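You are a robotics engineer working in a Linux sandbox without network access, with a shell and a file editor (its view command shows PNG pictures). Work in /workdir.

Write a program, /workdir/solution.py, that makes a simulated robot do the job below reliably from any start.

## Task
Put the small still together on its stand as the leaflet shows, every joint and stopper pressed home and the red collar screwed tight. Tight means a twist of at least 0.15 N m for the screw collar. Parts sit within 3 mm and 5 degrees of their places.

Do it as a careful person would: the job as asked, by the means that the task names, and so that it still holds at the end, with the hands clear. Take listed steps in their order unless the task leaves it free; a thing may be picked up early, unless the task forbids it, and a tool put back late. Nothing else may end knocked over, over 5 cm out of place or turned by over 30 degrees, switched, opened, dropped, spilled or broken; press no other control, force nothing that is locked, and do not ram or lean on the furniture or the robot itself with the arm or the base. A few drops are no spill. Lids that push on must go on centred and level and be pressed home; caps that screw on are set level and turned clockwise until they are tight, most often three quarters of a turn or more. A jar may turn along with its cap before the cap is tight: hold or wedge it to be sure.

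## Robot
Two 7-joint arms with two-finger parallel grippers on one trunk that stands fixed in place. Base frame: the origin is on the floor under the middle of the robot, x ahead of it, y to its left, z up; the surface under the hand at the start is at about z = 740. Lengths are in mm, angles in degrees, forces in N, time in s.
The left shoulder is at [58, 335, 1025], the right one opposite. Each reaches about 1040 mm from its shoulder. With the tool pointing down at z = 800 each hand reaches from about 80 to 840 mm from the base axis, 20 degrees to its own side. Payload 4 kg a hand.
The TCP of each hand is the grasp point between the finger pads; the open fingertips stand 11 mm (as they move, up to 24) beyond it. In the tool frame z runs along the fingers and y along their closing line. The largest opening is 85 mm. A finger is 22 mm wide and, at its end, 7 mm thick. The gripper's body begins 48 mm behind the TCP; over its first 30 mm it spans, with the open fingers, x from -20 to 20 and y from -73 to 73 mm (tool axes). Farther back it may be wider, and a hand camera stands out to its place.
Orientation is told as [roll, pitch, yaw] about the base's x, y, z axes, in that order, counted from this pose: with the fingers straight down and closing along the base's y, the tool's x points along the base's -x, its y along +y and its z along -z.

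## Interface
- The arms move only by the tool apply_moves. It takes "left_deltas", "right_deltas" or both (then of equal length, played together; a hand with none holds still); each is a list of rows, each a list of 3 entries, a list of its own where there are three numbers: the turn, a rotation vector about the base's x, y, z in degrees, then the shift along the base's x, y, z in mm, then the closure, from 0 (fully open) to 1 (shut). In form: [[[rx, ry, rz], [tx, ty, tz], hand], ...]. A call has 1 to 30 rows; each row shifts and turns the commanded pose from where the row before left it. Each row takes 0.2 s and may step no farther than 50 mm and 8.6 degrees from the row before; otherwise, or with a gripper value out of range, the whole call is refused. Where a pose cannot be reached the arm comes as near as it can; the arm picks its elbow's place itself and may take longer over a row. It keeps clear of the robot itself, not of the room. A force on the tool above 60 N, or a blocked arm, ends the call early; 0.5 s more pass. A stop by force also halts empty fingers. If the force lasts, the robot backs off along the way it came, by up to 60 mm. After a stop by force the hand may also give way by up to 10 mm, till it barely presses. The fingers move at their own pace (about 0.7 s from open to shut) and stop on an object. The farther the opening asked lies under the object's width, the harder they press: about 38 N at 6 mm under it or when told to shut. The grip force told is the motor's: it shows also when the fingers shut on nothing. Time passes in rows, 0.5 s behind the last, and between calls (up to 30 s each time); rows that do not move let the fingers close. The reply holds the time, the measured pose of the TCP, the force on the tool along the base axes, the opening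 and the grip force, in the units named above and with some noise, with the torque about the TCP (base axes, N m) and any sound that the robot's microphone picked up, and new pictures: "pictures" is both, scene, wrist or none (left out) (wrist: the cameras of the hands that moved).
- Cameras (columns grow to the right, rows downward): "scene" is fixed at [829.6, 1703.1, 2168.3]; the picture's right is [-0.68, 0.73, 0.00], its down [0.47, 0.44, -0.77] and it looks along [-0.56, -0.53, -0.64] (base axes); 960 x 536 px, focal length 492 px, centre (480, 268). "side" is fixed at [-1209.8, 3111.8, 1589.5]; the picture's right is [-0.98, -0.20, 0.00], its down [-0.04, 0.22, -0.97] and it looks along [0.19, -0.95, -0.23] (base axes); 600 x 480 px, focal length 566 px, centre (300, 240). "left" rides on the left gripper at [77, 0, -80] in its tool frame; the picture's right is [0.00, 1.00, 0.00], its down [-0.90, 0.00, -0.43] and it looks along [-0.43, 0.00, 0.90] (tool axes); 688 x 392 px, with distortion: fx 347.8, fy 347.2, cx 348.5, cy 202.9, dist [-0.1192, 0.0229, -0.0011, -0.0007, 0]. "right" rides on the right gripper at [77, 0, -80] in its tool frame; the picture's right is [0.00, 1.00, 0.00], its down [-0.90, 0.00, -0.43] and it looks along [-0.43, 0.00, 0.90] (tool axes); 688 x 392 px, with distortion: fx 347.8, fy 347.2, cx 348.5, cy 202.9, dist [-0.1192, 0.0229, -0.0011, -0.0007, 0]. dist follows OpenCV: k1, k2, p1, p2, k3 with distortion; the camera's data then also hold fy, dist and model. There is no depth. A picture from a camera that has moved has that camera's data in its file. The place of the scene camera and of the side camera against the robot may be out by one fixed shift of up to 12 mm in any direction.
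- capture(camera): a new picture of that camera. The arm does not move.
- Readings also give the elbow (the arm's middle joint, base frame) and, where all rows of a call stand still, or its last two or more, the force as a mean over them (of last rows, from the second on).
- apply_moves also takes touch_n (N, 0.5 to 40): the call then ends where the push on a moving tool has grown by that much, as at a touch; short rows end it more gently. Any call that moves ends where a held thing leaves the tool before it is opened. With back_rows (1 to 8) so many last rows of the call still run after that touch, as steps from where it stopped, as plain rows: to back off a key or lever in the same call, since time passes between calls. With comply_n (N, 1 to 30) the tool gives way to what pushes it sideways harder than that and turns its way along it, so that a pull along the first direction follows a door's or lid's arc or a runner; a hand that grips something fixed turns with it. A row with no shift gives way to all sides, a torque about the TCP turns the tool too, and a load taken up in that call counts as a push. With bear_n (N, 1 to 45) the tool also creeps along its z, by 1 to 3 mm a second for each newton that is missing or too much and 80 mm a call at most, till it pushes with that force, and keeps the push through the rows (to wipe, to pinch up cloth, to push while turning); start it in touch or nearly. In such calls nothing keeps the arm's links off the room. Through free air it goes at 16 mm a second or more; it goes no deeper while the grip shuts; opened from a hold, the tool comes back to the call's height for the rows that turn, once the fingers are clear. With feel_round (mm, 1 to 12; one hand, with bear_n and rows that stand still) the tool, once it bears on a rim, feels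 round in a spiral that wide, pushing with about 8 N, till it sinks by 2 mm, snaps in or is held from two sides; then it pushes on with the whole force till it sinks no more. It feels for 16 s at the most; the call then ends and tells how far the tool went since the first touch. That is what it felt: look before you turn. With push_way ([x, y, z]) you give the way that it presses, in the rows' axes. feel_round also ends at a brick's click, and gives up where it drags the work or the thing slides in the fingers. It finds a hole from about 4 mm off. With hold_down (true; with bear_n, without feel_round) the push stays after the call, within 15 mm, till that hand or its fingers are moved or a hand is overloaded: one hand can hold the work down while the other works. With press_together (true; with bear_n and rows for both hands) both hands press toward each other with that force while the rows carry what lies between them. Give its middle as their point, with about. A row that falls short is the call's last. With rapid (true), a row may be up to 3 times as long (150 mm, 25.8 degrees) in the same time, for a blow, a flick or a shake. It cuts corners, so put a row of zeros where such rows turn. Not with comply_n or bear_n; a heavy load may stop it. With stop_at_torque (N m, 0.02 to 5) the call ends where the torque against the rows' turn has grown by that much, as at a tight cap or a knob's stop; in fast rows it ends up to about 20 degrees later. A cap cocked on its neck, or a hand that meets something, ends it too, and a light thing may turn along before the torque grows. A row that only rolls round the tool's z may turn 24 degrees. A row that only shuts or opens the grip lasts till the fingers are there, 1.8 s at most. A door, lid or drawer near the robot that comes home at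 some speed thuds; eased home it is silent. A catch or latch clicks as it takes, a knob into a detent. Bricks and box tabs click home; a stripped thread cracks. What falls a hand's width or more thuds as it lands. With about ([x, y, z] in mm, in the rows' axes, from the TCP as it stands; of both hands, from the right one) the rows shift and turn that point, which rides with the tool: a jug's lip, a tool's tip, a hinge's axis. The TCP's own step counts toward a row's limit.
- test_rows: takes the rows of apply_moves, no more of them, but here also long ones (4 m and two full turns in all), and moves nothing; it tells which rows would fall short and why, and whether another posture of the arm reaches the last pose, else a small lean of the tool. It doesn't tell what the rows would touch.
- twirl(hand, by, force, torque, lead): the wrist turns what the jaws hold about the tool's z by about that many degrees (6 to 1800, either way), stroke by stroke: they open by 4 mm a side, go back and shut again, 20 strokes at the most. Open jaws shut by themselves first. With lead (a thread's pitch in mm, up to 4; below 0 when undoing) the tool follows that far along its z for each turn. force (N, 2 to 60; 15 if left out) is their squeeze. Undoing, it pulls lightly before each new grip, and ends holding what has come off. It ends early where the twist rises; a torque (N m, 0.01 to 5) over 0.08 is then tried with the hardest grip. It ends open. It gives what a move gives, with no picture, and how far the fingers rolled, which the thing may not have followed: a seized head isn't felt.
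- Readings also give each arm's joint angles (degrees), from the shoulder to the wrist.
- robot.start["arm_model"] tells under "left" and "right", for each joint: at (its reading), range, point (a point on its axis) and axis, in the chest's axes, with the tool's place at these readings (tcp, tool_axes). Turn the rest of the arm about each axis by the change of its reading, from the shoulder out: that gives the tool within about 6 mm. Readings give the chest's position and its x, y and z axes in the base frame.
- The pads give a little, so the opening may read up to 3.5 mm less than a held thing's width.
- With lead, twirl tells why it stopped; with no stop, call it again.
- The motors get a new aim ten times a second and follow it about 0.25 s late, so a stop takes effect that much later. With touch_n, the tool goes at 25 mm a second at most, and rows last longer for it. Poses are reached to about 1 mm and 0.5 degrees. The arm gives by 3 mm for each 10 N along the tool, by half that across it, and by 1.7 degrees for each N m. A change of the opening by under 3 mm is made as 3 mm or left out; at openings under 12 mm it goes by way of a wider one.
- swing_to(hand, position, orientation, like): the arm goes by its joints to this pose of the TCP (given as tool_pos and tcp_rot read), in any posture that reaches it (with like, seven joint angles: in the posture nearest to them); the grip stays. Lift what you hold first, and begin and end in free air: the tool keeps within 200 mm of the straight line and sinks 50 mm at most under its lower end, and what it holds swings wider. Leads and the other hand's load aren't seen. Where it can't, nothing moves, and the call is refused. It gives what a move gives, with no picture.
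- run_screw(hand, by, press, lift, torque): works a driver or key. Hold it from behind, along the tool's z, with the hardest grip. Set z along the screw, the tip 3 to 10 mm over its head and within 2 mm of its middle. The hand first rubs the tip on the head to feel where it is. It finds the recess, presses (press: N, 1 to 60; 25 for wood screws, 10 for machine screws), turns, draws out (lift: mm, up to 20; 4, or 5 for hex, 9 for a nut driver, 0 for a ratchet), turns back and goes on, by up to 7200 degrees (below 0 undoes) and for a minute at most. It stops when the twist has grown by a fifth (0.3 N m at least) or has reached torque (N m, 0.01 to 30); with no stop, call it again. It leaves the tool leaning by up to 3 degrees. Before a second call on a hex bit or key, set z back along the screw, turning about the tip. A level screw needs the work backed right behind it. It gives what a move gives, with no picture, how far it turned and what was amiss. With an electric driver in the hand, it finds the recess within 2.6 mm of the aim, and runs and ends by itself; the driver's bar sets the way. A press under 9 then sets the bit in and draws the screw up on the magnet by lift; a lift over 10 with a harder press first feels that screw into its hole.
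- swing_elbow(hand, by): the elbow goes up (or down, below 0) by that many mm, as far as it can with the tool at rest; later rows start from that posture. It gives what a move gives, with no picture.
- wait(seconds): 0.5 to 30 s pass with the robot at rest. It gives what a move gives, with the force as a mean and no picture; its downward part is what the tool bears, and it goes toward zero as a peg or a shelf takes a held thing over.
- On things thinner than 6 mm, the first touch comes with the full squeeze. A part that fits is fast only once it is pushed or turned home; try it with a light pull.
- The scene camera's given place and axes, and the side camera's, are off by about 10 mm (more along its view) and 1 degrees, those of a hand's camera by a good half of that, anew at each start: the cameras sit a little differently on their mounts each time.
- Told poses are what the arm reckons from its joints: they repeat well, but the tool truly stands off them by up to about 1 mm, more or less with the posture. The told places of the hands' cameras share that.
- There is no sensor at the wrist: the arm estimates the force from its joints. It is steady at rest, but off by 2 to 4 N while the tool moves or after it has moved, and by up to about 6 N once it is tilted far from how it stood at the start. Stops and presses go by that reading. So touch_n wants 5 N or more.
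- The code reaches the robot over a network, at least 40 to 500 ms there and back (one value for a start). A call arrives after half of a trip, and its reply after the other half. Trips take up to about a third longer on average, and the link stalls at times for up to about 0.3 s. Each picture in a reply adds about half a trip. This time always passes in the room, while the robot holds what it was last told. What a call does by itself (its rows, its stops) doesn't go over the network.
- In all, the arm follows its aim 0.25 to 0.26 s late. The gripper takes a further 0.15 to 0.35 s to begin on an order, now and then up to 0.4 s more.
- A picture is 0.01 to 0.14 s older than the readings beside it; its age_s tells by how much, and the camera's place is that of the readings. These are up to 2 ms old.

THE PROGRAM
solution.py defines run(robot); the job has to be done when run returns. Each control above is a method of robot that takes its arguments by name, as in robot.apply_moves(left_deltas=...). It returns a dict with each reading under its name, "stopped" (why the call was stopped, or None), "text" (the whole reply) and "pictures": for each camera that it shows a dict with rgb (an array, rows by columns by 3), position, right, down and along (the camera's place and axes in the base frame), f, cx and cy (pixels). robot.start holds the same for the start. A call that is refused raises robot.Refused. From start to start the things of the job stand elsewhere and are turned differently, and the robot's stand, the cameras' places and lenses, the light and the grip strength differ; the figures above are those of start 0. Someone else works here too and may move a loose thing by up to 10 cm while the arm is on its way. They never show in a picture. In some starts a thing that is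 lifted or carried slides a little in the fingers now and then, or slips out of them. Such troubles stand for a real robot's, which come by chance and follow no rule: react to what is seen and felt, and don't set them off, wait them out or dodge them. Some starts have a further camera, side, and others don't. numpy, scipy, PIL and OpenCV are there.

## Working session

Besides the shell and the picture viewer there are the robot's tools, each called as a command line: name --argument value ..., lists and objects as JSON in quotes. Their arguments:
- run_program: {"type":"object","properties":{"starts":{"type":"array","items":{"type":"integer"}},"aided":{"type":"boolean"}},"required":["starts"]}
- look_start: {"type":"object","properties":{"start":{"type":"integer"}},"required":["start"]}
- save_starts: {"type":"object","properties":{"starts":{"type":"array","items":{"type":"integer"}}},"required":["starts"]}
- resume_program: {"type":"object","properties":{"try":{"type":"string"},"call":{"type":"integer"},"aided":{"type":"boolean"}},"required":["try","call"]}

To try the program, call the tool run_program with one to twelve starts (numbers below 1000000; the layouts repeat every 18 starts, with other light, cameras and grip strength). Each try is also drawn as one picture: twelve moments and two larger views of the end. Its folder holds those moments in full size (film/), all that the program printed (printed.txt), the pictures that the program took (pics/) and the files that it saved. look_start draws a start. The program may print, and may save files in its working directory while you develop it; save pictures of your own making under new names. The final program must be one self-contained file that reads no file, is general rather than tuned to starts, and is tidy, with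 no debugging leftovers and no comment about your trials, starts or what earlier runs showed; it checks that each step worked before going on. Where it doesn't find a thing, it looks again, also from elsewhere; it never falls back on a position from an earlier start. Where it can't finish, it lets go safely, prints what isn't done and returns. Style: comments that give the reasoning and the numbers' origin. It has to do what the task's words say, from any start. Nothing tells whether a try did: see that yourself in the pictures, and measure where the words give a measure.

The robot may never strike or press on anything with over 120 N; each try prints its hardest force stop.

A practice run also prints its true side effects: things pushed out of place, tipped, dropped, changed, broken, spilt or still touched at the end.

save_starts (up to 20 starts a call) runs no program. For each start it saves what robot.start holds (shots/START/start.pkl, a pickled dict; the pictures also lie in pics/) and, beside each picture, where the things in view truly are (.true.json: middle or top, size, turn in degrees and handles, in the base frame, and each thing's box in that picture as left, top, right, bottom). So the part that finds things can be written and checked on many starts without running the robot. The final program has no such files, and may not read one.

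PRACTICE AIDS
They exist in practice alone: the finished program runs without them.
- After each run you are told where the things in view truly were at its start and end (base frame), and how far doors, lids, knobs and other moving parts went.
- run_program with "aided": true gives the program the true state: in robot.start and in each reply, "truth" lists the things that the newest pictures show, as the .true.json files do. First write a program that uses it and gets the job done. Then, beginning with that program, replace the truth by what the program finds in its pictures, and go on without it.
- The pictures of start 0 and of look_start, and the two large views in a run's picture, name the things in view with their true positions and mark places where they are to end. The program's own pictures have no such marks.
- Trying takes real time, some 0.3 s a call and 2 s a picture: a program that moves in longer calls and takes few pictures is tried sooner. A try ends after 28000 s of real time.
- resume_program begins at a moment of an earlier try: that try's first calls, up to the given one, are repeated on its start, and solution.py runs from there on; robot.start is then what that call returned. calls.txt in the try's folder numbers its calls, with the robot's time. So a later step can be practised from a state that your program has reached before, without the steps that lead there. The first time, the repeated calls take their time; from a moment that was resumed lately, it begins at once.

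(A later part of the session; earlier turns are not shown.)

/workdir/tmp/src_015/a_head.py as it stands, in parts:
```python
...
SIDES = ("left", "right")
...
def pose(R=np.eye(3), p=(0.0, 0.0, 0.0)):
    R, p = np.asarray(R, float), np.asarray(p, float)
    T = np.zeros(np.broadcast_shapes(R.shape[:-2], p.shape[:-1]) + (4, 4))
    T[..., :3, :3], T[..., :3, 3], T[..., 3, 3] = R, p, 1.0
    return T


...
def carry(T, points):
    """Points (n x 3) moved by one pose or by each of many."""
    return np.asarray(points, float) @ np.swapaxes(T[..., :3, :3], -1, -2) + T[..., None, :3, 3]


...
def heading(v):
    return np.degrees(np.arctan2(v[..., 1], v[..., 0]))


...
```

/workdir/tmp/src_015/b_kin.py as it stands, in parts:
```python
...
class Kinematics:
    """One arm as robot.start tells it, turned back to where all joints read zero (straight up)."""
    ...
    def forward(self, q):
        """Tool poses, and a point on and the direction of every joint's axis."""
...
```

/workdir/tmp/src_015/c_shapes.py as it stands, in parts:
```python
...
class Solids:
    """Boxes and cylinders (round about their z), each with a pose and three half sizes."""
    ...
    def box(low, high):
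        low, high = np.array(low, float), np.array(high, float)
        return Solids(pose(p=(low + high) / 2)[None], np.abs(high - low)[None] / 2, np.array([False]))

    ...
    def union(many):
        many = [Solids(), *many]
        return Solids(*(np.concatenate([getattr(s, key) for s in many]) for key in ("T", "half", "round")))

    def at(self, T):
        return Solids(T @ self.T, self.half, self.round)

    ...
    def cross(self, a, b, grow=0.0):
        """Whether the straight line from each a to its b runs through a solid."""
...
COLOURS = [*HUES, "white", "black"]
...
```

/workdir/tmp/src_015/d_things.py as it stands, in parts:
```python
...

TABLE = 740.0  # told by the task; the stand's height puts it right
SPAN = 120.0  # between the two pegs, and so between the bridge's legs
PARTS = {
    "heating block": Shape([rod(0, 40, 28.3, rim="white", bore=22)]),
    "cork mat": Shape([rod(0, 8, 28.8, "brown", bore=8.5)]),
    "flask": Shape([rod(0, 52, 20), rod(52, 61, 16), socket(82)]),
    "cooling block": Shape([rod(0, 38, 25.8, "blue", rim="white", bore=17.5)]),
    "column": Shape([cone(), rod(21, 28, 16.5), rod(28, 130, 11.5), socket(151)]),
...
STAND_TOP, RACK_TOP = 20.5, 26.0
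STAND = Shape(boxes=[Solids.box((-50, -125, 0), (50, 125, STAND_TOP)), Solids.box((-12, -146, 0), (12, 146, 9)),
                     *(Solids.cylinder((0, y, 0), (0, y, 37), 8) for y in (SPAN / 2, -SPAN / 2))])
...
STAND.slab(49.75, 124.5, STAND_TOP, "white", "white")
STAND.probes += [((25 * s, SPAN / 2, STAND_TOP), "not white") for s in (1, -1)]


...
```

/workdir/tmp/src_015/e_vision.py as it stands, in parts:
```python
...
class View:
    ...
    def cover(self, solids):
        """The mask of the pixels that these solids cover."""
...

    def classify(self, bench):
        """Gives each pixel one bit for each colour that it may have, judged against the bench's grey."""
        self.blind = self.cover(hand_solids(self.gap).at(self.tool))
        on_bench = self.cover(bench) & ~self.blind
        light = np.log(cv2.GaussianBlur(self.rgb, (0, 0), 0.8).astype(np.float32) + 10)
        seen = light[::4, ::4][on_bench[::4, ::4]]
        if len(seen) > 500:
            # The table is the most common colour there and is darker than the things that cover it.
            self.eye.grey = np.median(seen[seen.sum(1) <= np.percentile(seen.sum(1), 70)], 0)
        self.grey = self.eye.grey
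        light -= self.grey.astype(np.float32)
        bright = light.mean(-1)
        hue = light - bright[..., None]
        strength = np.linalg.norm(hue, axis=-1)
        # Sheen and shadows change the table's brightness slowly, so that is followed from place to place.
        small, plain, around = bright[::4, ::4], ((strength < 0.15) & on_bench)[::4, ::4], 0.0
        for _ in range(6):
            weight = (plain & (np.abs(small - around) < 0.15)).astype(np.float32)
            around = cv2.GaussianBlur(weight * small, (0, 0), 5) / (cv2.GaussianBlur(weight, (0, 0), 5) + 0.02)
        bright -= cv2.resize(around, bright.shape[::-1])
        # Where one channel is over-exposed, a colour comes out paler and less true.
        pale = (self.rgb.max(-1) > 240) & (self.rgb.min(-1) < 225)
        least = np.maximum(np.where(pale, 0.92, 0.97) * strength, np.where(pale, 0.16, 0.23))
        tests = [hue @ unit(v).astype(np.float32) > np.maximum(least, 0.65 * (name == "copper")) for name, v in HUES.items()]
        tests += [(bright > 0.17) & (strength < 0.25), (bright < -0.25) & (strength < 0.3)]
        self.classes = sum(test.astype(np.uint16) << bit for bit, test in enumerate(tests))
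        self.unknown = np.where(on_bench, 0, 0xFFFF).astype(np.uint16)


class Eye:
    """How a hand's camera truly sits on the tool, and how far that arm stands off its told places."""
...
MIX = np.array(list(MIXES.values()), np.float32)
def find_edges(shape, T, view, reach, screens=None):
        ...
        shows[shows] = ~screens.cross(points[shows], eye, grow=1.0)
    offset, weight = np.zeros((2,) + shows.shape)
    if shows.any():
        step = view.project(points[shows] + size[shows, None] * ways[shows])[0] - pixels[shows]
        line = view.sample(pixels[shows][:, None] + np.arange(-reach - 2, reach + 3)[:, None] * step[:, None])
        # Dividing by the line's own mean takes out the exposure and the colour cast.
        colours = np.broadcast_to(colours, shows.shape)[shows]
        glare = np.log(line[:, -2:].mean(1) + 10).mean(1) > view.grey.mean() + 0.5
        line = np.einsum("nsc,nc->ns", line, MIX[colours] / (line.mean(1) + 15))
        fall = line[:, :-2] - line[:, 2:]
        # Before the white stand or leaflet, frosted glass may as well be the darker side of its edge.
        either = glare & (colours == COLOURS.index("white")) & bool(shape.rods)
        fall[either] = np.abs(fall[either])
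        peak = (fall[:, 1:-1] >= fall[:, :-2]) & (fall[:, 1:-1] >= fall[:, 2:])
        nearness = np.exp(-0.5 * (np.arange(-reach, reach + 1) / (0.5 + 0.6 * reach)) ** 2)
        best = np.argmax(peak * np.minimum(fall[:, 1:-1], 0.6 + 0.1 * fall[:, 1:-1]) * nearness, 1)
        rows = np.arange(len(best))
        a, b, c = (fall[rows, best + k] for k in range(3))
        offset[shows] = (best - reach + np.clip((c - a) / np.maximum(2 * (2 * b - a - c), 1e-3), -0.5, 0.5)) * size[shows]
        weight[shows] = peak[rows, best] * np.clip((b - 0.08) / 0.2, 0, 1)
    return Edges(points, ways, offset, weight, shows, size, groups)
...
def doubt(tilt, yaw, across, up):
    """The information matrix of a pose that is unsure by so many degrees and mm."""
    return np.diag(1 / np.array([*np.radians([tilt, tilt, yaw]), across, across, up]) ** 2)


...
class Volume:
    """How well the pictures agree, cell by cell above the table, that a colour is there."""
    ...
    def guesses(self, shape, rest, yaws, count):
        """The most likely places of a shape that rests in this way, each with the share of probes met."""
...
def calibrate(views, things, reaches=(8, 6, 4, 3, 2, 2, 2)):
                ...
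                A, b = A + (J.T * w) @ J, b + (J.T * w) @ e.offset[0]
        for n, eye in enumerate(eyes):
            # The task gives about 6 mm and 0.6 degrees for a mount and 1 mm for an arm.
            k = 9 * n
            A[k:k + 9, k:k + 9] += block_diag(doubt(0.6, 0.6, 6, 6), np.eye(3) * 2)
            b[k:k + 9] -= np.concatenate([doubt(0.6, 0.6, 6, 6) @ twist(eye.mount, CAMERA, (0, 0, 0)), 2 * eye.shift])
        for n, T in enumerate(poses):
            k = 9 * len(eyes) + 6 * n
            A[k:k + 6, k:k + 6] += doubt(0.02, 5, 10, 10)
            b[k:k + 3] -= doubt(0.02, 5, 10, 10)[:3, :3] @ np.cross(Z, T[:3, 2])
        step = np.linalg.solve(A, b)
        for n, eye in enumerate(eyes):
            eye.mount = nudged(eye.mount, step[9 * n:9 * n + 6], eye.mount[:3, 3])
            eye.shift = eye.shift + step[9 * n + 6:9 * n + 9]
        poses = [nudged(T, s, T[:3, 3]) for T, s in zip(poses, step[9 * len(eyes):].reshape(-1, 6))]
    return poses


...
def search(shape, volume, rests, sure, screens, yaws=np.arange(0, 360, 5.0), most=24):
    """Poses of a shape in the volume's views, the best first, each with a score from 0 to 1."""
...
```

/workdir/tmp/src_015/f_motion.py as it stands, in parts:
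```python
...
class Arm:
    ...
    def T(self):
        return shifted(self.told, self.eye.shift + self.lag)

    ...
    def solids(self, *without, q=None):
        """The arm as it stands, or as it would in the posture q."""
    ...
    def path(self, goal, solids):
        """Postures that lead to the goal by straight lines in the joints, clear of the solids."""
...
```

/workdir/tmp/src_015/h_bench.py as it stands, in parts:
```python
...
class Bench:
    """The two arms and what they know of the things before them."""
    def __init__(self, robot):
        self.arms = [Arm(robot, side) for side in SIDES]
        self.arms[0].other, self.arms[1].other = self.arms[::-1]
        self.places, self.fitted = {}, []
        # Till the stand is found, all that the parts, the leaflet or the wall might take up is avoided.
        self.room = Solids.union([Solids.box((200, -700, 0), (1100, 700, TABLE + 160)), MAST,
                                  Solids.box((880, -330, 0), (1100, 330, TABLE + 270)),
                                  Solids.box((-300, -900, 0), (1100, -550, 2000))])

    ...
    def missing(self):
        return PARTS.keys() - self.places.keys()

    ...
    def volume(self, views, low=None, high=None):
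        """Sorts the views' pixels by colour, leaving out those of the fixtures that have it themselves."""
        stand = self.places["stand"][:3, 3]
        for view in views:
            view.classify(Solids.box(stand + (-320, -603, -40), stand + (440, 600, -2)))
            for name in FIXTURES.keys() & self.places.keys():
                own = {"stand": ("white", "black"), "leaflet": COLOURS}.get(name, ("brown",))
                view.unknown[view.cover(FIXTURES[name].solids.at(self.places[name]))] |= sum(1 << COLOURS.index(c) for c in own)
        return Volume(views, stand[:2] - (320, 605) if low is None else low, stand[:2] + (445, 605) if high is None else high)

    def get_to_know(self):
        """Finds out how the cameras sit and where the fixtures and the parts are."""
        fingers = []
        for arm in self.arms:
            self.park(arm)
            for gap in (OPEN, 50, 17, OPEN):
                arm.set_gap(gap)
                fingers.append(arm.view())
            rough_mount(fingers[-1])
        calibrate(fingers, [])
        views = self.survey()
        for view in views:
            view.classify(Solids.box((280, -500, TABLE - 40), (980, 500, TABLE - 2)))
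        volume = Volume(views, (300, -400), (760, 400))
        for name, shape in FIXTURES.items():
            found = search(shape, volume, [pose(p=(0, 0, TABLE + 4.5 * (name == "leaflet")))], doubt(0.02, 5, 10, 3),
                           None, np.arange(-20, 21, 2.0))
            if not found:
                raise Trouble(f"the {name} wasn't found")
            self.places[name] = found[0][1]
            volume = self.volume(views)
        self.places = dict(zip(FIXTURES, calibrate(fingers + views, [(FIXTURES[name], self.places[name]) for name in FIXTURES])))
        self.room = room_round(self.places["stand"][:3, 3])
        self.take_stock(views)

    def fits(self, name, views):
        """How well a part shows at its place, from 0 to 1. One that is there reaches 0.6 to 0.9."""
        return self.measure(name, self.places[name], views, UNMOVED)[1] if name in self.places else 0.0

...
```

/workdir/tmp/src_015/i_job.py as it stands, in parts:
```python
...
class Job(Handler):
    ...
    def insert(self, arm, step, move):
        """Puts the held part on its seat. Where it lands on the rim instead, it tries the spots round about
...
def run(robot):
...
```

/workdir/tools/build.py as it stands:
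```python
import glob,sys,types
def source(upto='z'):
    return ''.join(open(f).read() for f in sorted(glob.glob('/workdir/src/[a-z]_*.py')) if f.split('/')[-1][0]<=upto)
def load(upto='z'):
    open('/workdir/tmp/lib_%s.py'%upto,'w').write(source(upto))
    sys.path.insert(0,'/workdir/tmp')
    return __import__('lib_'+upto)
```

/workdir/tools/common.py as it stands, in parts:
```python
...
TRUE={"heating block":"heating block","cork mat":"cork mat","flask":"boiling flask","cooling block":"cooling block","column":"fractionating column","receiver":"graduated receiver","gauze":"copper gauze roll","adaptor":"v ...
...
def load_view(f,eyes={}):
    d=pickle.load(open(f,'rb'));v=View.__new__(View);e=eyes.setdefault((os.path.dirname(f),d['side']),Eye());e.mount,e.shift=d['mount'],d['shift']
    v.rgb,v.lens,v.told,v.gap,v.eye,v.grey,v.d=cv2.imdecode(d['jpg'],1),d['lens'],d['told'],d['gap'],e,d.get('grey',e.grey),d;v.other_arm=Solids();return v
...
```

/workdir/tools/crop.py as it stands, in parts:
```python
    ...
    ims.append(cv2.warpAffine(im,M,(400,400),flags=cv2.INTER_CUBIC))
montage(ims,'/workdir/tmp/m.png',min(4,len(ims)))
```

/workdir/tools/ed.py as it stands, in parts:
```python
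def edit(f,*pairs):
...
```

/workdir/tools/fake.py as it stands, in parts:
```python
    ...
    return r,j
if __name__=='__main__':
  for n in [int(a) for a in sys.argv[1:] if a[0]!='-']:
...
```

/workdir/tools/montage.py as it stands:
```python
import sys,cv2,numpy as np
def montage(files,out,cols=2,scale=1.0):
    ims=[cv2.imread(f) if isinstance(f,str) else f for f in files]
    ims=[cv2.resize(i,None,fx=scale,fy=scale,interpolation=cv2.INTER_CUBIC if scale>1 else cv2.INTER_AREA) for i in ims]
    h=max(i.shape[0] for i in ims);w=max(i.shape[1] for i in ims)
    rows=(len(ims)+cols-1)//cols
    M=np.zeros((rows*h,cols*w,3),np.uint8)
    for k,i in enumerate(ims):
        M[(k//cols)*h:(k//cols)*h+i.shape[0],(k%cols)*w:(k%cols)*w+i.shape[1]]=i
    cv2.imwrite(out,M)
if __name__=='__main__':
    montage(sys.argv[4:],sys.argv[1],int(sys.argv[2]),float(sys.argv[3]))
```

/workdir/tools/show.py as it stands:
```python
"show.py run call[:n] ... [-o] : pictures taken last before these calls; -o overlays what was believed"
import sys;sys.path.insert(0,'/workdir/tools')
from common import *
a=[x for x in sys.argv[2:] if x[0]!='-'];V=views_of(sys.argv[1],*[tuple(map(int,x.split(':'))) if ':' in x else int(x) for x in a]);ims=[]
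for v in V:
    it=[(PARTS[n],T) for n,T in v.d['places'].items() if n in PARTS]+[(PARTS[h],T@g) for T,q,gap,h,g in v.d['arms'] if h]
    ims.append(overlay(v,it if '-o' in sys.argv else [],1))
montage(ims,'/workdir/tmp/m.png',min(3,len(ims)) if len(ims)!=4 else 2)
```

View /workdir/runs/015_start34/film.png

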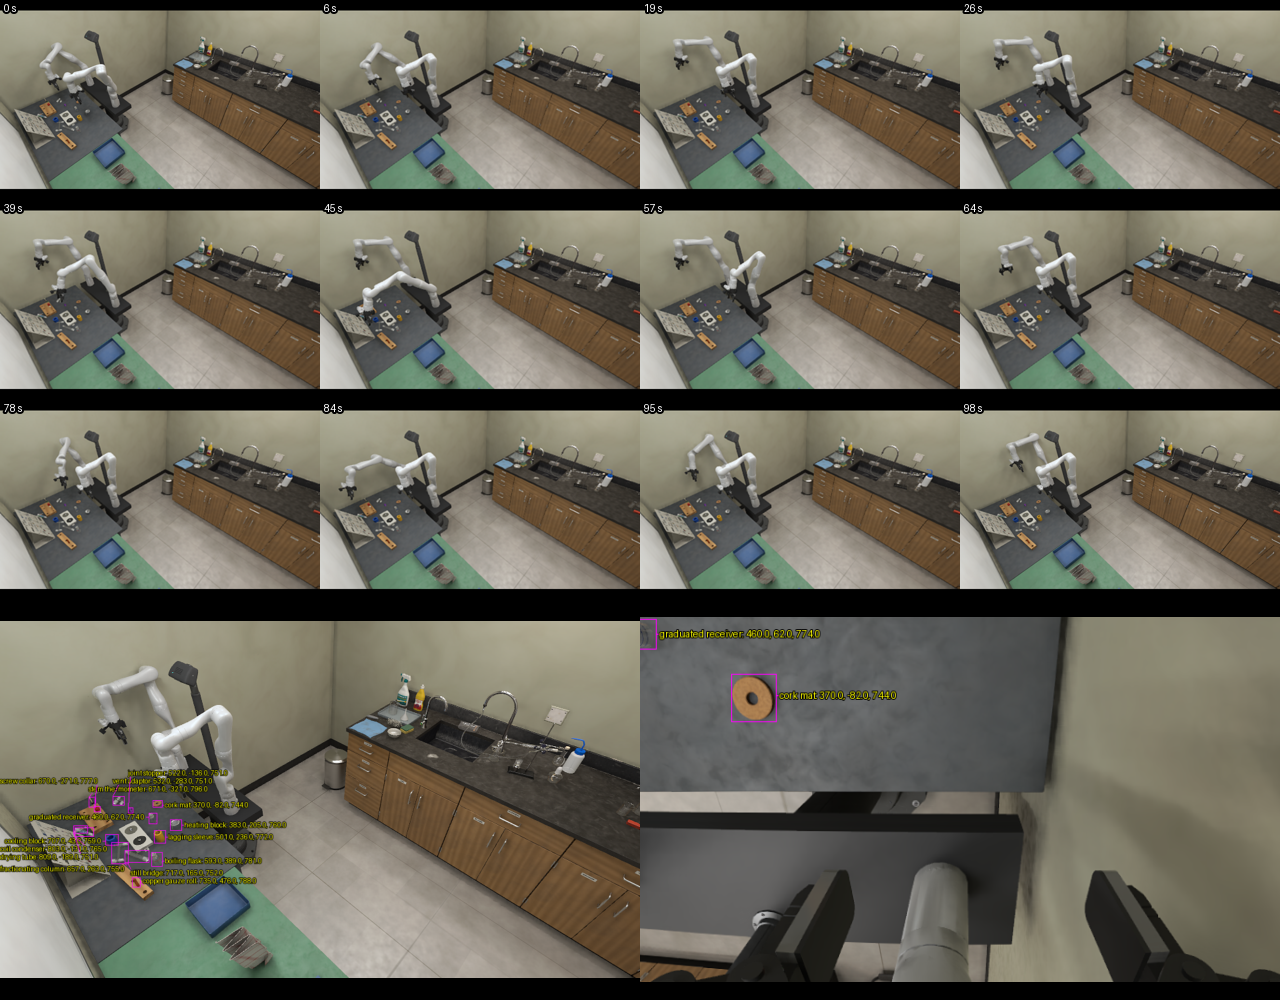

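```bash
cd /workdir && cat > tmp/fx.py <<'E'
import sys;sys.path.insert(0,'/workdir/tools')
from common import *
for n in (34,35):
    V=[load_view(f) for f in sorted(glob.glob(f'/workdir/runs/015_start{n}/v*.pkl'))][8:]
    for v in V: v.classify(Solids.box((280, -500, TABLE - 40), (980, 500, TABLE - 2)))
    vol=Volume(V,(300,-400),(860,400))
    f=search(STAND,vol,[pose(p=(0,0,TABLE))],doubt(0.02,5,10,3),None,np.arange(-20,21,2.0));print(n,len(V),f[0][0],f[0][1][:3,3],heading(f[0][1][:3,0]))
    s=pickle.load(open(f'/workdir/shots/{n-18}/start.pkl','rb'));K=Kinematics(s,'right');print(K.forward(np.array([-73.7, 15.5, -68.5, 111.0, 3.4, 46.1, 3.7]))[1][[1,3,5]])
for n in range(18):
    s=pickle.load(open(f'/workdir/shots/{n}/start.pkl','rb'));print(n,np.round(s['pictures']['scene']['position']),end='; ')
E
timeout 200 python tmp/fx.py; ls shots | tr '\n' ' '; grep -A8 '^#54' runs/015_start34/text.txt | head -0; awk '/^#54/,/^#55/' runs/015_start34/text.txt | grep 'right_elbow\|right_wrist'
```

```text
34 11 0.7966561073387316 [595.23 113.09 739.68] -0.017064202419992243
[[  54.84 -331.4  1024.7 ]
 [  80.97 -435.01 1431.77]
 [ 364.3  -422.5  1296.08]]
35 11 0.14033424729903657 [646.31 198.17 739.75] -0.6855909734848503
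[[  54.94 -331.58 1025.  ]
 [  81.05 -435.15 1432.06]
 [ 364.45 -422.7  1296.38]]
0 [ 830. 1703. 2168.]; 1 [-1223.  2691.  1562.]; 2 [ 605. 1922. 2156.]; 3 [-726. 3014. 1991.]; 4 [-588. 2642. 2136.]; 5 [-640. 2566. 2292.]; 6 [-724. 3233. 1657.]; 7 [-970. 2840. 1462.]; 8 [-580. 2622. 2146.]; 9 [-655. 2475. 2236.]; 10 [-662. 2515. 2298.]; 11 [-748. 3102. 1839.]; 12 [ 510. 1882. 2261.]; 13 [-402. 2759. 1404.]; 14 [ 736. 1591. 2309.]; 15 [ 913. 1585. 2137.]; 16 [-881. 2205. 2150.]; 17 [-650. 2228. 2210.]; 0 1 10 11 12 13 14 15 16 17 2 3 4 5 6 7 8 9 right_wrist_force: [-0.3, -0.1, -0.9]
right_elbow: [81.0, -435.0, 1432.1]
```

```bash
cd /workdir && cat > tmp/fx.py <<'E'
import sys;sys.path.insert(0,'/workdir/tools')
from common import *
V=[load_view(f) for f in sorted(glob.glob(f'/workdir/runs/015_start35/v*.pkl'))][8:];ims=[]
for v in V: v.classify(Solids.box((280, -500, TABLE - 40), (980, 500, TABLE - 2)))
for v in V[:3]+V[7:8]:
    w=(v.classes>>COLOURS.index('white')&1)*255;ims+=[v.rgb[...,::-1],np.dstack([w]*3).astype(np.uint8)]
montage([cv2.resize(i,None,fx=0.58,fy=0.58) for i in ims],'tmp/m.png',4)
vol=Volume(V,(300,-400),(860,400))
print([(round(float(s),2),T[:2,3],heading(T[:3,0])) for s,T in vol.guesses(STAND,pose(p=(0,0,TABLE)),np.arange(-20,21,2.0),6)])
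print([(round(float(s),2),T[:3,3]) for s,T in search(STAND,vol,[pose(p=(0,0,TABLE))],doubt(0.02,5,10,3),None,np.arange(-20,21,2.0))])
print(len(STAND.probes),[(tuple(np.round(p)),c) for p,c in STAND.probes][::4])
E
timeout 200 python tmp/fx.py | sed 's/np.float64//g;s/array//g'; sed -n 74,181p src/c_shapes.py
```

```text
[(0.65, ([644.75, 203.5 ]), (0.0)), (0.63, ([644.75, 191.5 ]), (0.0)), (0.59, ([648.89, 197.87]), (-2.0)), (0.58, ([640.31, 202.33]), (4.0)), (0.58, ([644.75, 219.5 ]), (0.0)), (0.56, ([648.89, 209.87]), (-2.0))]
[(0.14, ([646.31, 198.17, 739.75])), (0.11, ([646.78, 209.65, 738.29])), (0.11, ([645.26, 204.74, 740.43])), (0.1, ([642.18, 202.75, 741.02])), (0.1, ([645.22, 191.93, 739.6 ])), (0.08, ([645.32, 217.04, 739.42]))]
12 [(((-45.0), (-120.0), (20.0)), 'white'), (((-45.0), (120.0), (20.0)), 'white'), (((45.0), (60.0), (20.0)), 'white')]
OUTLINE, FACE, BOTH = range(3)


@dataclass
class Rod:
    """A round piece of a part from a to b, in the part's frame; without a colour it is clear glass.
    rim is the colour in which its top face stands out, bore the radius of the hole in that face."""
    a: np.ndarray
    b: np.ndarray
    ra: float
    rb: float
    colour: str = None
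    rim: str = None
    bore: float = 0.0


def rod(z0, z1, r, colour=None, x=0.0, foot=None, **top):
    """An upright rod; foot is its lower radius where it tapers."""
    return Rod(np.array([x, 0.0, z0]), np.array([x, 0.0, z1]), foot or r, r, colour, **top)


def tube(a, b, r, colour=None):
    return Rod(np.array(a, float), np.array(b, float), r, r, colour)


class Shape:
    """What is known of a rigid thing: its solids, the edges that a camera can see on it, and probes
    (points that show a known colour, or lack it, from every side). Edges come in groups, one to a piece."""

    def __init__(self, rods=(), boxes=(), probes=()):
        self.rods, self.corners, self.flanks, self.probes, self.groups = rods, [], [], list(probes), 0
        each = [Solids.cylinder(r.a, r.b, max(r.ra, r.rb)) for r in rods]
        self.solids = Solids.union([*each, *boxes])
        self.opaque = Solids.union([*(Solids.cylinder(r.a, r.b, min(r.ra, r.rb)) for r in rods if r.colour), *boxes])
        self.hull, beside = np.zeros((0, 3)), []
        for r, solid in zip(rods, each):
            axis, length = solid.T[0, :3, 2], 2 * solid.half[0, 2]
            around = level(np.arange(0, 360, 15)) @ solid.T[0, :3, :3].T
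            self.hull = np.concatenate([self.hull, r.a + r.ra * around, r.b + r.rb * around])
            if r.colour:
                self.circle(r.a, -axis, r.ra, r.colour, OUTLINE)
                self.circle(r.b, axis, r.rb, r.colour, BOTH if r.colour == "white" and r.bore else OUTLINE)
                count = max(2, min(10, round(length / 3)))
                for t, side in itertools.product((np.arange(count) + 0.75) / (count + 0.5), (1, -1)):
                    self.flanks.append([*(r.a + t * (r.b - r.a)), *axis, r.ra + t * (r.rb - r.ra),
                                        (r.rb - r.ra) / length, side, COLOURS.index(r.colour), self.groups])
                self.probes += [(r.a + t * (r.b - r.a) + (min(r.ra, r.rb) - 2) * v, r.colour)
                                for t in (0.96 if r.bore else 0.8, 0.3) for v in around[::6]]
                beside += [(p, r.colour) for p in (*(r.b + (r.rb + 8) * around[::6]), r.a - 9 * axis, r.b + 9 * axis)]
            elif r.rim:
                self.circle(r.b, axis, r.rb, r.rim, FACE)
                self.probes += [(r.b + (r.rb + r.bore) / 2 * v, r.rim) for v in around[::3]]
                beside += [(p, r.rim) for p in r.b + (r.rb + 8) * around[::6]]
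            if r.bore:
                self.circle(r.b, axis, -r.bore, r.rim or r.colour, FACE)
            self.groups += bool(r.colour or r.rim)
        self.probes += [(p, "not " + colour) for p, colour in beside if self.opaque.distance(p) > 5]
        self.marks = np.array([end for r in rods for end in (r.a, r.b)] or [(0, 100, 0), (0, -100, 0)])
        self.middle = (self.hull.min(0) + self.hull.max(0)) / 2 if len(rods) else np.zeros(3)

    def corner(self, point, face, side, colour, kind):
        """A point on the edge between two faces with these normals."""
        self.corners.append([*point, *face, *side, kind, COLOURS.index(colour), self.groups])

    def circle(self, centre, face, radius, colour, kind):
        """A radius below zero makes it the edge of a hole."""
        count = 4 * max(2, min(8, round(abs(radius) / 2.2)))
        for v in level((np.arange(count) + 0.5) * 360 / count) @ frame(face, [0.8, 0.6, 0.01]).T:
            self.corner(centre + abs(radius) * v, face, np.sign(radius) * v, colour, kind)

    def line(self, a, b, face, side, colour, count):
        for point in np.linspace(a, b, count):
            self.corner(point, face, side, colour, FACE)
        self.groups += 1

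    def slab(self, half_x, half_y, z, edge, colour):
        """The four edges of a level top face."""
        for sx, sy in ((1, 0), (-1, 0), (0, 1), (0, -1)):
            middle, run = np.array([sx * half_x, sy * half_y, z]), np.array([sy * (half_x - 6), sx * (half_y - 6), 0])
            self.line(middle - run, middle + run, Z, (sx, sy, 0), edge, round(np.linalg.norm(run) / 6))
        self.probes += [((sx * (half_x - 5), sy * (half_y - 5), z), colour)
                        for sx, sy in itertools.product((-1, 1), (-1, -0.5, 0, 0.5, 1))]

    def outline(self, eye):
        """For each eye (n x 3, in the shape's frame): the edge points, the way out of the shape across
        the line of sight at each, whether it shows, its colour and its group."""
        eye = eye[:, None]
        c = np.array(self.corners).reshape(-1, 12)
        point, face, side, kind = c[:, :3], c[:, 3:6], c[:, 6:9], c[:, 9]
        sight = unit(eye - point)
        on_face, on_side = np.sum(sight * face, -1), np.sum(sight * side, -1)
        shows = (kind != OUTLINE) & (on_face > 0.35) | (kind != FACE) & (on_face * on_side < 0)
        way = unit(np.abs(on_face)[..., None] * side - (np.sign(on_face) * on_side)[..., None] * face)

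        f = np.array(self.flanks).reshape(-1, 11)
        centre, axis, radius, slope, hand = f[:, :3], f[:, 3:6], f[:, 6:7], f[:, 7:8], f[:, 8:9]
        height = np.sum((eye - centre) * axis, -1, keepdims=True)
        toward = eye - centre - height * axis
        cos = (radius + slope * height) / (np.linalg.norm(toward, axis=-1, keepdims=True) + 1e-9)
        out = cos * unit(toward) + hand * np.sqrt(np.maximum(1 - cos ** 2, 0)) * np.cross(axis, unit(toward))

        points = np.concatenate([np.broadcast_to(point, way.shape), centre + radius * out], 1)
        ways = np.concatenate([way, unit(out - slope * axis)], 1)
        shows = np.concatenate([shows, np.abs(cos[..., 0]) < 0.9], 1)
        # An outline with more of the same thing right behind it has no contrast.
        behind = np.concatenate([np.where(kind == OUTLINE, 40.0, 0.0), np.full(len(f), 40.0)])[:, None]
        shows &= ~self.opaque.cross(points + 0.3 * ways - behind * unit(eye - points), eye, grow=-0.3)
        return points, ways, shows, *np.concatenate([c[:, 10:], f[:, 9:]]).astype(int).T
```

View /workdir/tmp/m.png

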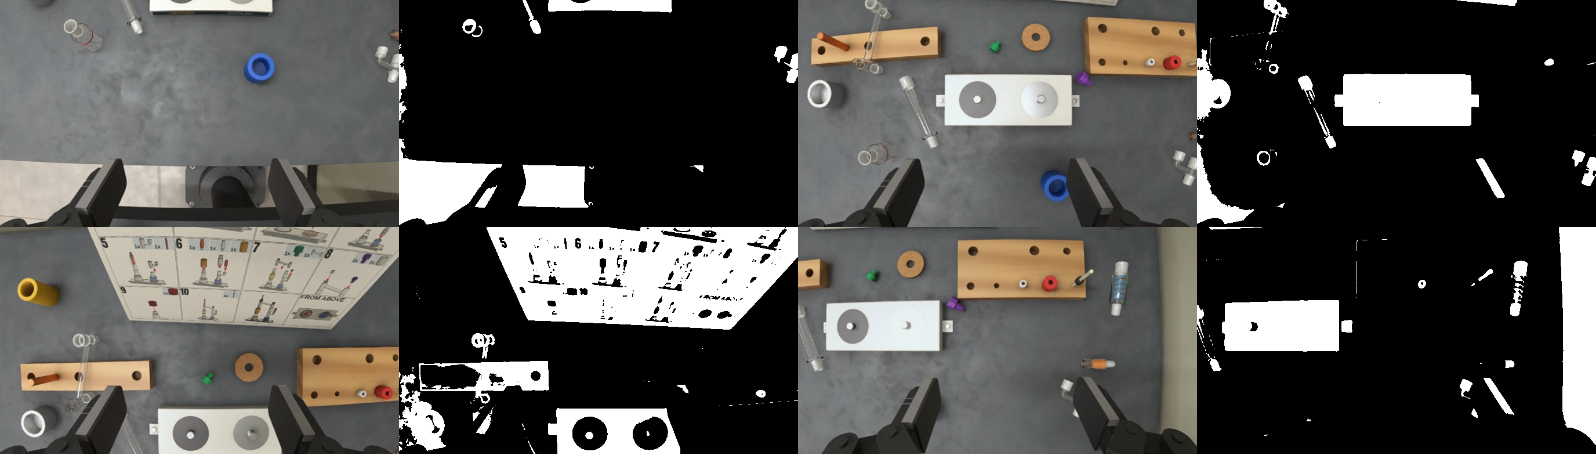

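```bash
cd /workdir && for n in 25 28; do echo "== $n"; grep -m1 -B10 "be made out" runs/015_start$n/say.txt | cut -c1-150; done; echo == 28; awk '$1>=234 && $1<=291' runs/015_start28/say.txt | cut -c1-150; echo == 31; awk '$1>=50 && $1<=90 || $1>=690 && $1<=775' runs/015_start31/say.txt | grep -v corner | cut -c1-170; python tools/show.py 015_start25 88:4 -o; cp tmp/m.png tmp/m1.png; python tools/show.py 015_start28 88:4 -o; python -c "
import cv2,numpy as np
a,b=cv2.imread('tmp/m1.png'),cv2.imread('tmp/m.png');m=np.vstack([a,b]);print(m.shape);cv2.imwrite('tmp/m.png',cv2.resize(m,None,fx=1300/m.shape[1],fy=1300/m.shape[1],interpolation=cv2.INTER_AREA))"
```

```text
== 25
55 heating block left True 0.30 [593.7 121.5 762.1] -15.00 tilts 15.00 15.00 @96
60  seen 0.67 [[1.4 0.4 -0.3]] err[0.3 0.2 -0.2] t0
62  seen 0.65 [[-0.1 0.1 0.2]] err[0.2 0.3 0.3] t0
64  grip 56.30 56.60 [0.5 -0.7 1 ]
79  mouth 0.66 [0.7 0.6 0.9]
79  held 0.62 [-0.1 0 0 0.3 0.7 -0.6] 0.63 [-0.1 -0.1 0 0.4 0.7 -0.6]
79  -> 0.00 err[0.3 1.1 -0.4] t0
88  mouth 0.58 [0.9 0.4 0.8]
88  held 0.62 [-0.1 0 0 0.3 0.7 -0.6] 0.63 [-0.1 -0.1 0 0.4 0.7 -0.6]
88  -> 0.00 err[0.3 1.1 -0.4] t0
88 !! the heating block and its seat can't be made out @193
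== 28
56 heating block left True 0.13 [544.8 73 761 ] -75.00 tilts 0.00 0.00 @101
61  seen 0.67 [[0.7 -0.1 0.5]] err[0.5 0.4 -0.5] t0
63  seen 0.66 [[0.2 -0.3 0.4]] err[0.6 0.2 -0.6] t0
65  grip 56.10 56.60 [1.9 -1.2 1.3]
79  mouth 0.61 [1.2 0.8 1.5]
79  held 0.42 [-0.2 0 0 0.1 0.6 0.9] 0.43 [-0.6 0.2 0 0 -0.1 0.5]
79  -> 0.00 err[0 0.6 -0.1] t0
88  mouth 0.66 [1.2 0.8 1.5]
88  held 0.42 [-0.2 0 0 0 0.6 0.9] 0.43 [-0.7 0.2 0 -0.1 -0.1 0.5]
88  -> 0.00 err[0 0.6 -0.1] t0
88 !! the heating block and its seat can't be made out @196
== 28
234 inspect ['cork mat'] cork mat [814 -266 743] t0 err[0.1 0.6 -1 ] t0 missing [] @512
234 !! the cork mat isn't where it was @512
234 cork mat right True 3.66 [544.7 -47 761 ] -120.00 tilts 15.00 15.00 @512
240  seen 0.79 [[0.4 -0.2 1.3]] err[0.6 0.4 0.3] t0
242  seen 0.78 [[-0.1 0 1.3]] err[0.5 0.5 0.3] t0
244  grip 57.10 57.60 [-1.4 -0.6 1.7]
256  mouth 0.48 [1.1 -0.1 1 ]
256  held 0.34 [0 0.1 0 -0.1 -0.2 0.7] 0.35 [0.2 0.4 0 -0.1 -0.2 0.8]
256  -> 0.31 err[0.3 0.4 -0.3] t0
261  low 13.23 [-0.7 -2 -1.1]
266  low 9.03 [-0.1 -1.3 1.1]
269  after 0.31 [1.2 0 12.2] 1.52 err[0 1 1.2] t17
279  after 0.15 [2.4 1.3 14.9] 5.88 err[1.4 2.4 3.8] t17
291 inspect ['cork mat'] cork mat [546 -47 777] t160 err[0.2 1.3 0.9] t17 missing [] @622
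291 !! the cork mat didn't stay in its place @622
291 aside flask right 0.52 [500 -280 739] @622
== 31
56 take_stock [] cooling block [498 -548 762] t0 err[-1 1.1 3.4] t0; adaptor [610 -573 754] t90 err[-1 0.1 3.4] t90; thermometer [624 -482 799] t0 err[-1.4 1 3.1] t0 miss
56 heating block left True 0.68 [545.3 -28.7 762.1] 60.00 tilts 0.00 0.00 @103
60  seen 0.84 [[-0.9 0.9 -1.9]] err[-0.4 -0.6 -1.8] t0
62  seen 0.85 [[-0.2 -0.1 -1.9]] err[-0.7 -0.7 -1.8] t0
64  grip 56.40 56.60 [2.5 -0.9 0.5]
66  note stopped (left hand): the held thing left the tool; the commanded pose is now the measured one
66 !! the heating block slipped out of the fingers @151
690  low 5.06 [-2.5 -2.4 1.7]
693  note heard: snap
695  press -0.4:7 -1.9:11 -5.8:10 -5.4:5 -4.7:1 [-2 -3.7]
697 bush right True 4.18 [545.1 -28.7 1034.6] -165.00 tilts 15.00 15.00 @1377
701  seen 0.78 [[0.6 0.6 -0.2]] err[-0.6 1.7 -0.1] t0
703  seen 0.74 [[0.1 0.2 -0.4]] err[-0.5 2 -0.3] t0
705  grip 11.10 12.60 [-1.8 -1.7 -0.4]
710  note heard: thud | stopped (right hand): the held thing left the tool; the commanded pose is now the measured one
710 !! the bush slipped out of the fingers @1407
747 take_stock [] bush [603 -200 746] t89 err[-0.6 -0.6 -0.6] t90 missing [] @1482
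747 aside stopper left 9.21 [474.6 260 745.7] @1482
752  seen 0.63 [[0.8 -0.2 -0.3]] err[0.1 -0.3 -0.8] t72
754  seen 0.63 [[0 0.4 0 ]] err[0.1 0.1 -0.5] t72
756  grip 30.90 30.80 [0.2 -0.3 2.4]
769  held 0.51 [0 0 -0.1 -1.2 -0.1 -2.4] 0.54 [-13.5 0.3 3.9 -1.4 -0.2 -2.4]
769  -> 0.53 err[-0.7 0.9 -0.8] t71
773  low -0.88 [2.4 0.9 4.4]
775 !! no way was found to take the bush @1553
775 !! no way was found to take the bush @1553
775 !! no way was found to take the bush @1553
775 !! no way was found to take the bush @1553
(1568, 1376, 3)
```

View /workdir/tmp/m.png

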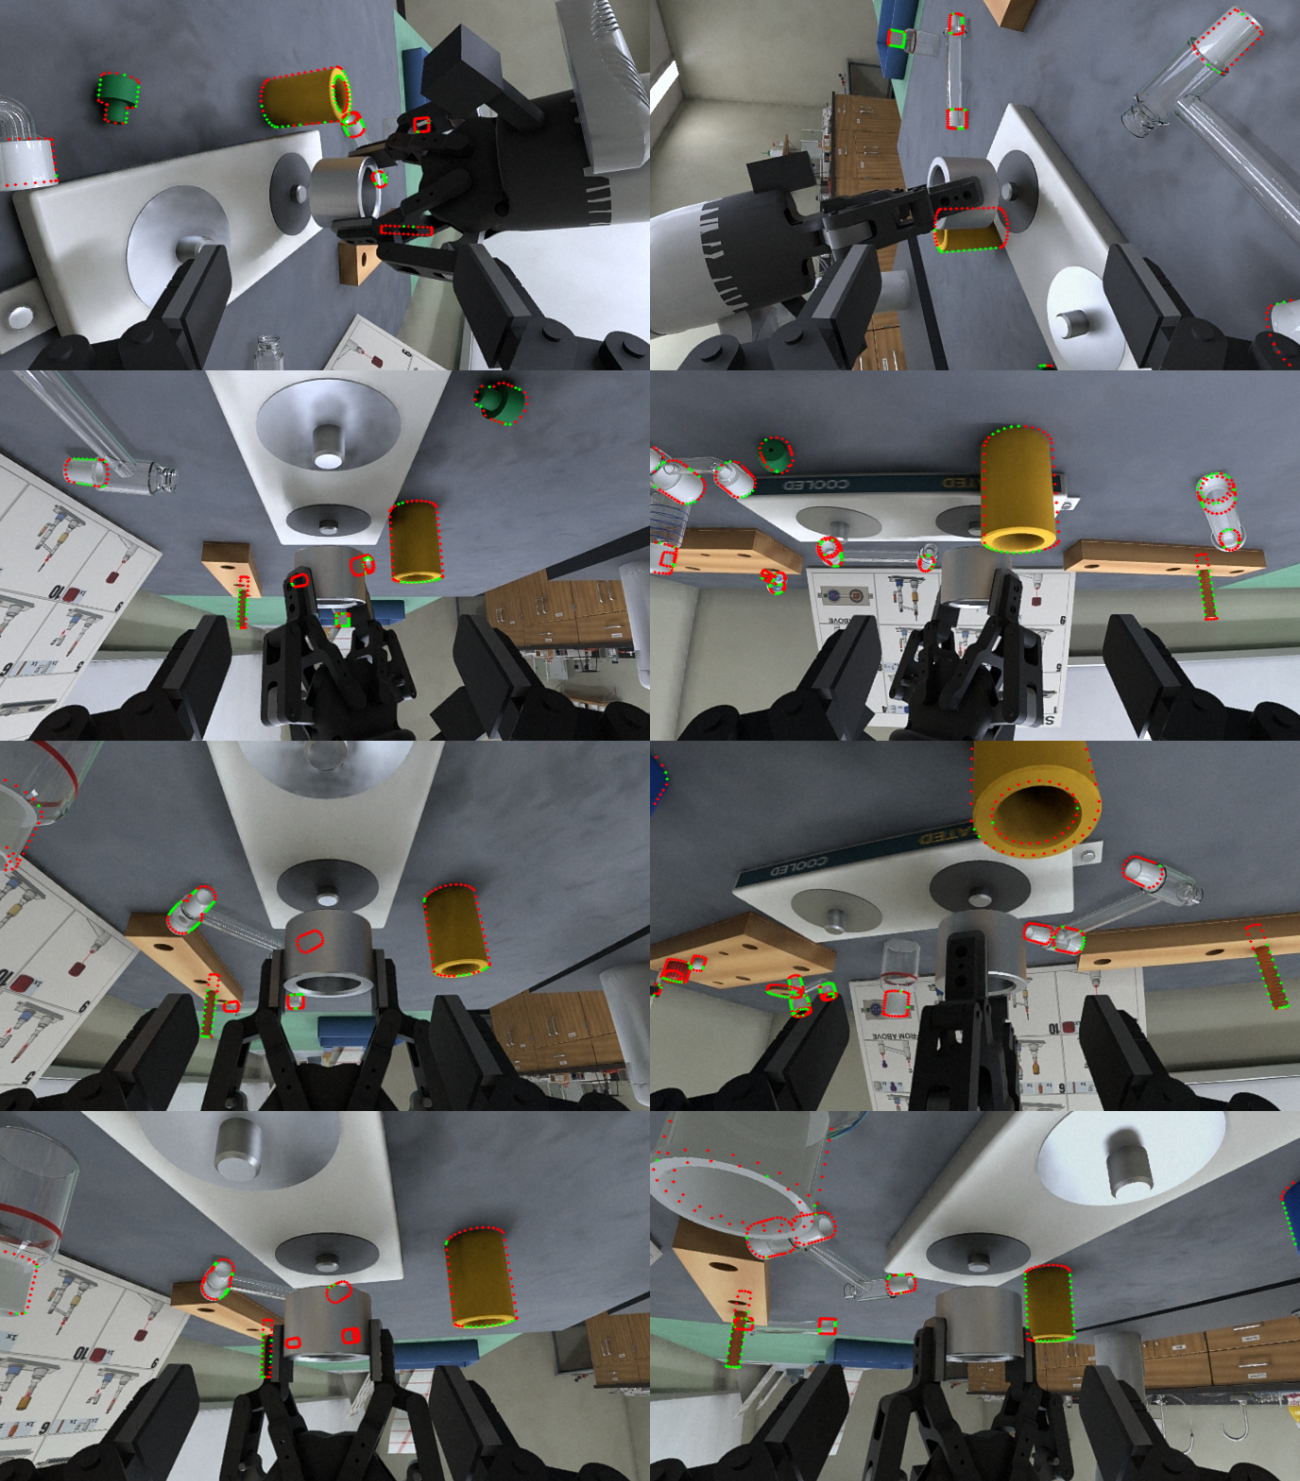

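```bash
cd /workdir && PYTHONPATH=tools python - <<'E'
from ed import edit
edit('src/d_things.py','''STAND.probes += [((25 * s, SPAN / 2, STAND_TOP), "not white") for s in (1, -1)]
''','''STAND.probes += [((x * s, y * t, STAND_TOP), "not white") for x, y in ((68, 90), (36, 142)) for s in (1, -1) for t in (1, -1)]
''',
'''TABLE = 740.0  # told by the task; the stand's height puts it right''','''TABLE = 740.0  # told by the task''')
edit('src/e_vision.py','''            A[k:k + 6, k:k + 6] += doubt(0.02, 5, 10, 10)
            b[k:k + 3] -= doubt(0.02, 5, 10, 10)[:3, :3] @ np.cross(Z, T[:3, 2])
''','''            # The first thing stands on the table, whose height fixes how far the cameras sit behind the fingers.
            sure = doubt(0.02, 5, 10, 10 if n else 0.05)
            A[k:k + 6, k:k + 6] += sure
            b[k:k + 6] -= sure @ np.append(np.cross(Z, T[:3, 2]), (T[2, 3] - TABLE) * Z)
''',
'''        either = glare & (colours == COLOURS.index("white")) & bool(shape.rods)
''','''        either = glare & (colours == COLOURS.index("white")) & bool(shape.rods)
''',
'''        line = np.einsum("nsc,nc->ns", line, MIX[colours] / (line.mean(1) + 15))
''','''        # Against white, cork stands out by being dark rather than by its hue.
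        colours = np.where(glare & (colours == COLOURS.index("brown")), COLOURS.index("copper"), colours)
        line = np.einsum("nsc,nc->ns", line, MIX[colours] / (line.mean(1) + 15))
''',
'''    def classify(self, bench):
        """Gives each pixel one bit for each colour that it may have, judged against the bench's grey."""''',
'''    def classify(self, bench, covered):
        """Gives each pixel one bit for each colour that it may have, judged against the grey of the bench
        where these solids don't cover it."""''',
'''        seen = light[::4, ::4][on_bench[::4, ::4]]
''','''        seen = light[::4, ::4][(on_bench & ~self.cover(covered))[::4, ::4]]
''')
edit('src/h_bench.py','''            view.classify(Solids.box(stand + (-320, -603, -40), stand + (440, 600, -2)))
''','''            view.classify(Solids.box(stand + (-320, -603, -40), stand + (440, 600, -2)),
                          Solids.union([STAND.solids.at(self.places["stand"]), Solids.box(stand + (215, -215, 0), stand + (420, 215, 260))]))
''',
'''            view.classify(Solids.box((280, -500, TABLE - 40), (980, 500, TABLE - 2)))
''','''            view.classify(Solids.box((330, -480, TABLE - 40), (980, 500, TABLE - 2)), Solids.box((760, -310, TABLE), (1100, 330, TABLE + 260)))
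''',
'''Solids.box((-300, -900, 0), (1100, -550, 2000))''','''Solids.box((-300, -900, 0), (1100, -490, 2000))''')
E
cat > tools/survey.py <<'E'
"survey.py run...: get_to_know on saved views"
import sys;sys.path.insert(0,'/workdir/tools')
from common import *
import re,build
def replay(d):
    fs=sorted(glob.glob(d+'/v*.pkl'));V=[load_view(f,{}) for f in fs[:20]]
    V=V[:8]+[v for v in V[8:] if not v.d['places']];eyes={k:Eye() for k in SIDES};TR={}
    for v in V: v.eye=eyes[v.d['side']];v.grey=v.eye.grey;TR.update(v.d['truth'])
    class A:
        def __init__(s,k): s.v=iter(V[4*k:4*k+4])
        def set_gap(s,g): pass
        def view(s): return next(s.v)
    b=Bench.__new__(Bench);b.places={};b.fitted=[];b.arms=[A(0),A(1)];b.park=lambda a:None;b.survey=lambda:V[8:];b.weak=[]
    b.inspect=lambda n:b.weak.append(n)
    b.get_to_know();return b,V[8:],TR
if __name__=='__main__':
  for d in sys.argv[1:]:
    t=time.time()
    try: b,V,TR=replay(d)
    except Trouble as e: print(d,e);continue
    E={n:carry(b.places[n],[PARTS[n].middle])[0]-TR[TRUE[n]]['centre'] for n in PARTS if n in b.places and TRUE[n] in TR};e=np.array(list(E.values()))
    print(d[5:],b.places['stand'][:3,3].round(1),'med',np.median(e,0).round(1),'bad',{n:(E[n].round().tolist(),round(float(b.fits(n,V)),2)) for n in E if np.linalg.norm(E[n])>3.5},'missing',b.missing() or '','weak',{n:round(float(b.fits(n,V)),2) for n in b.weak},'%ds'%(time.time()-t),flush=True)
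    pickle.dump(b.places,open('tmp/pl_%s.pkl'%d.split('start')[1],'wb'))
E
L=(runs/015_* runs/010_*); (timeout 560 python tools/survey.py ${L[@]:0:8} > tmp/fa.txt 2>&1 &); timeout 560 python tools/survey.py ${L[@]:8} > tmp/fb.txt 2>&1; sleep 20; cat tmp/fa.txt tmp/fb.txt
```

```text
015_start19 [595.6  62.  740. ] med [ 0.8  0.1 -0. ] bad {} missing  weak {} 15s
015_start20 [546.  13. 740.] med [ 1.1  0.9 -0. ] bad {'gauze': ([2.0, 0.0, -4.0], 0.64)} missing  weak {} 15s
015_start21 [545.4 -88.2 740. ] med [ 0.4 -0.6 -0. ] bad {'flask': ([139.0, -811.0, -0.0], 0.36)} missing  weak {'flask': 0.36} 15s
015_start25 [593.7  61.8 740. ] med [-1.7 -0.  -0. ] bad {'drying tube': ([-3.0, -0.0, 2.0], 0.75)} missing  weak {} 16s
015_start26 [545.2  13.5 740. ] med [ 0.3  1.1 -0. ] bad {} missing  weak {'gauze': 0.51} 17s
015_start27 [594.1 -37.4 740. ] med [-0.8  0.3 -0. ] bad {} missing  weak {} 18s
015_start28 [544.7  13.  740. ] med [-0.2  0.8 -0. ] bad {} missing  weak {} 18s
015_start31 [545.7 -88.5 740. ] med [-0.1 -0.2 -0. ] bad {} missing  weak {} 17s
015_start32 [543.9 -88.4 740. ] med [-0.9 -0.6 -0. ] bad {'flask': ([86.0, -786.0, -0.0], 0.77), 'receiver': ([230.0, 847.0, -6.0], 0.25), 'gauze': ([-1.0, -0.0, -4.0], 0.68)} missing  weak {'receiver': 0.25} 15s
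015_start33 [597.1 -37.7 740. ] med [ 2.3 -0.1 -0. ] bad {} missing  weak {} 15s
015_start34 [594.2 112.7 740. ] med [-0.5  0.8 -0. ] bad {} missing  weak {'drying tube': 0.72} 38s
015_start35 [645.7 112.8 740. ] med [ 1.1  0.5 -0. ] bad {'gauze': ([1.0, 1.0, -4.0], 0.67)} missing  weak {} 16s
010_start0 [545.2  12.7 740. ] med [ 0.5  0.5 -0. ] bad {'gauze': ([-1.0, 1.0, -4.0], 0.64)} missing  weak {'condenser': 0.55} 18s
010_start12 [594.7 -37.7 740. ] med [-0.4 -0.1 -0. ] bad {} missing  weak {} 17s
010_start13 [543.5 -87.2 740. ] med [-1.4  1.2 -0. ] bad {'cooling block': ([-2.0, 2.0, 3.0], 0.8), 'gauze': ([-1.0, 1.0, -4.0], 0.71)} missing  weak {'condenser': 0.59} 18s
010_start8 [543.9  11.4 740. ] med [-1.2 -0.3 -0. ] bad {'gauze': ([-2.0, -0.0, -4.0], 0.55)} missing  weak {'gauze': 0.55} 17s
```

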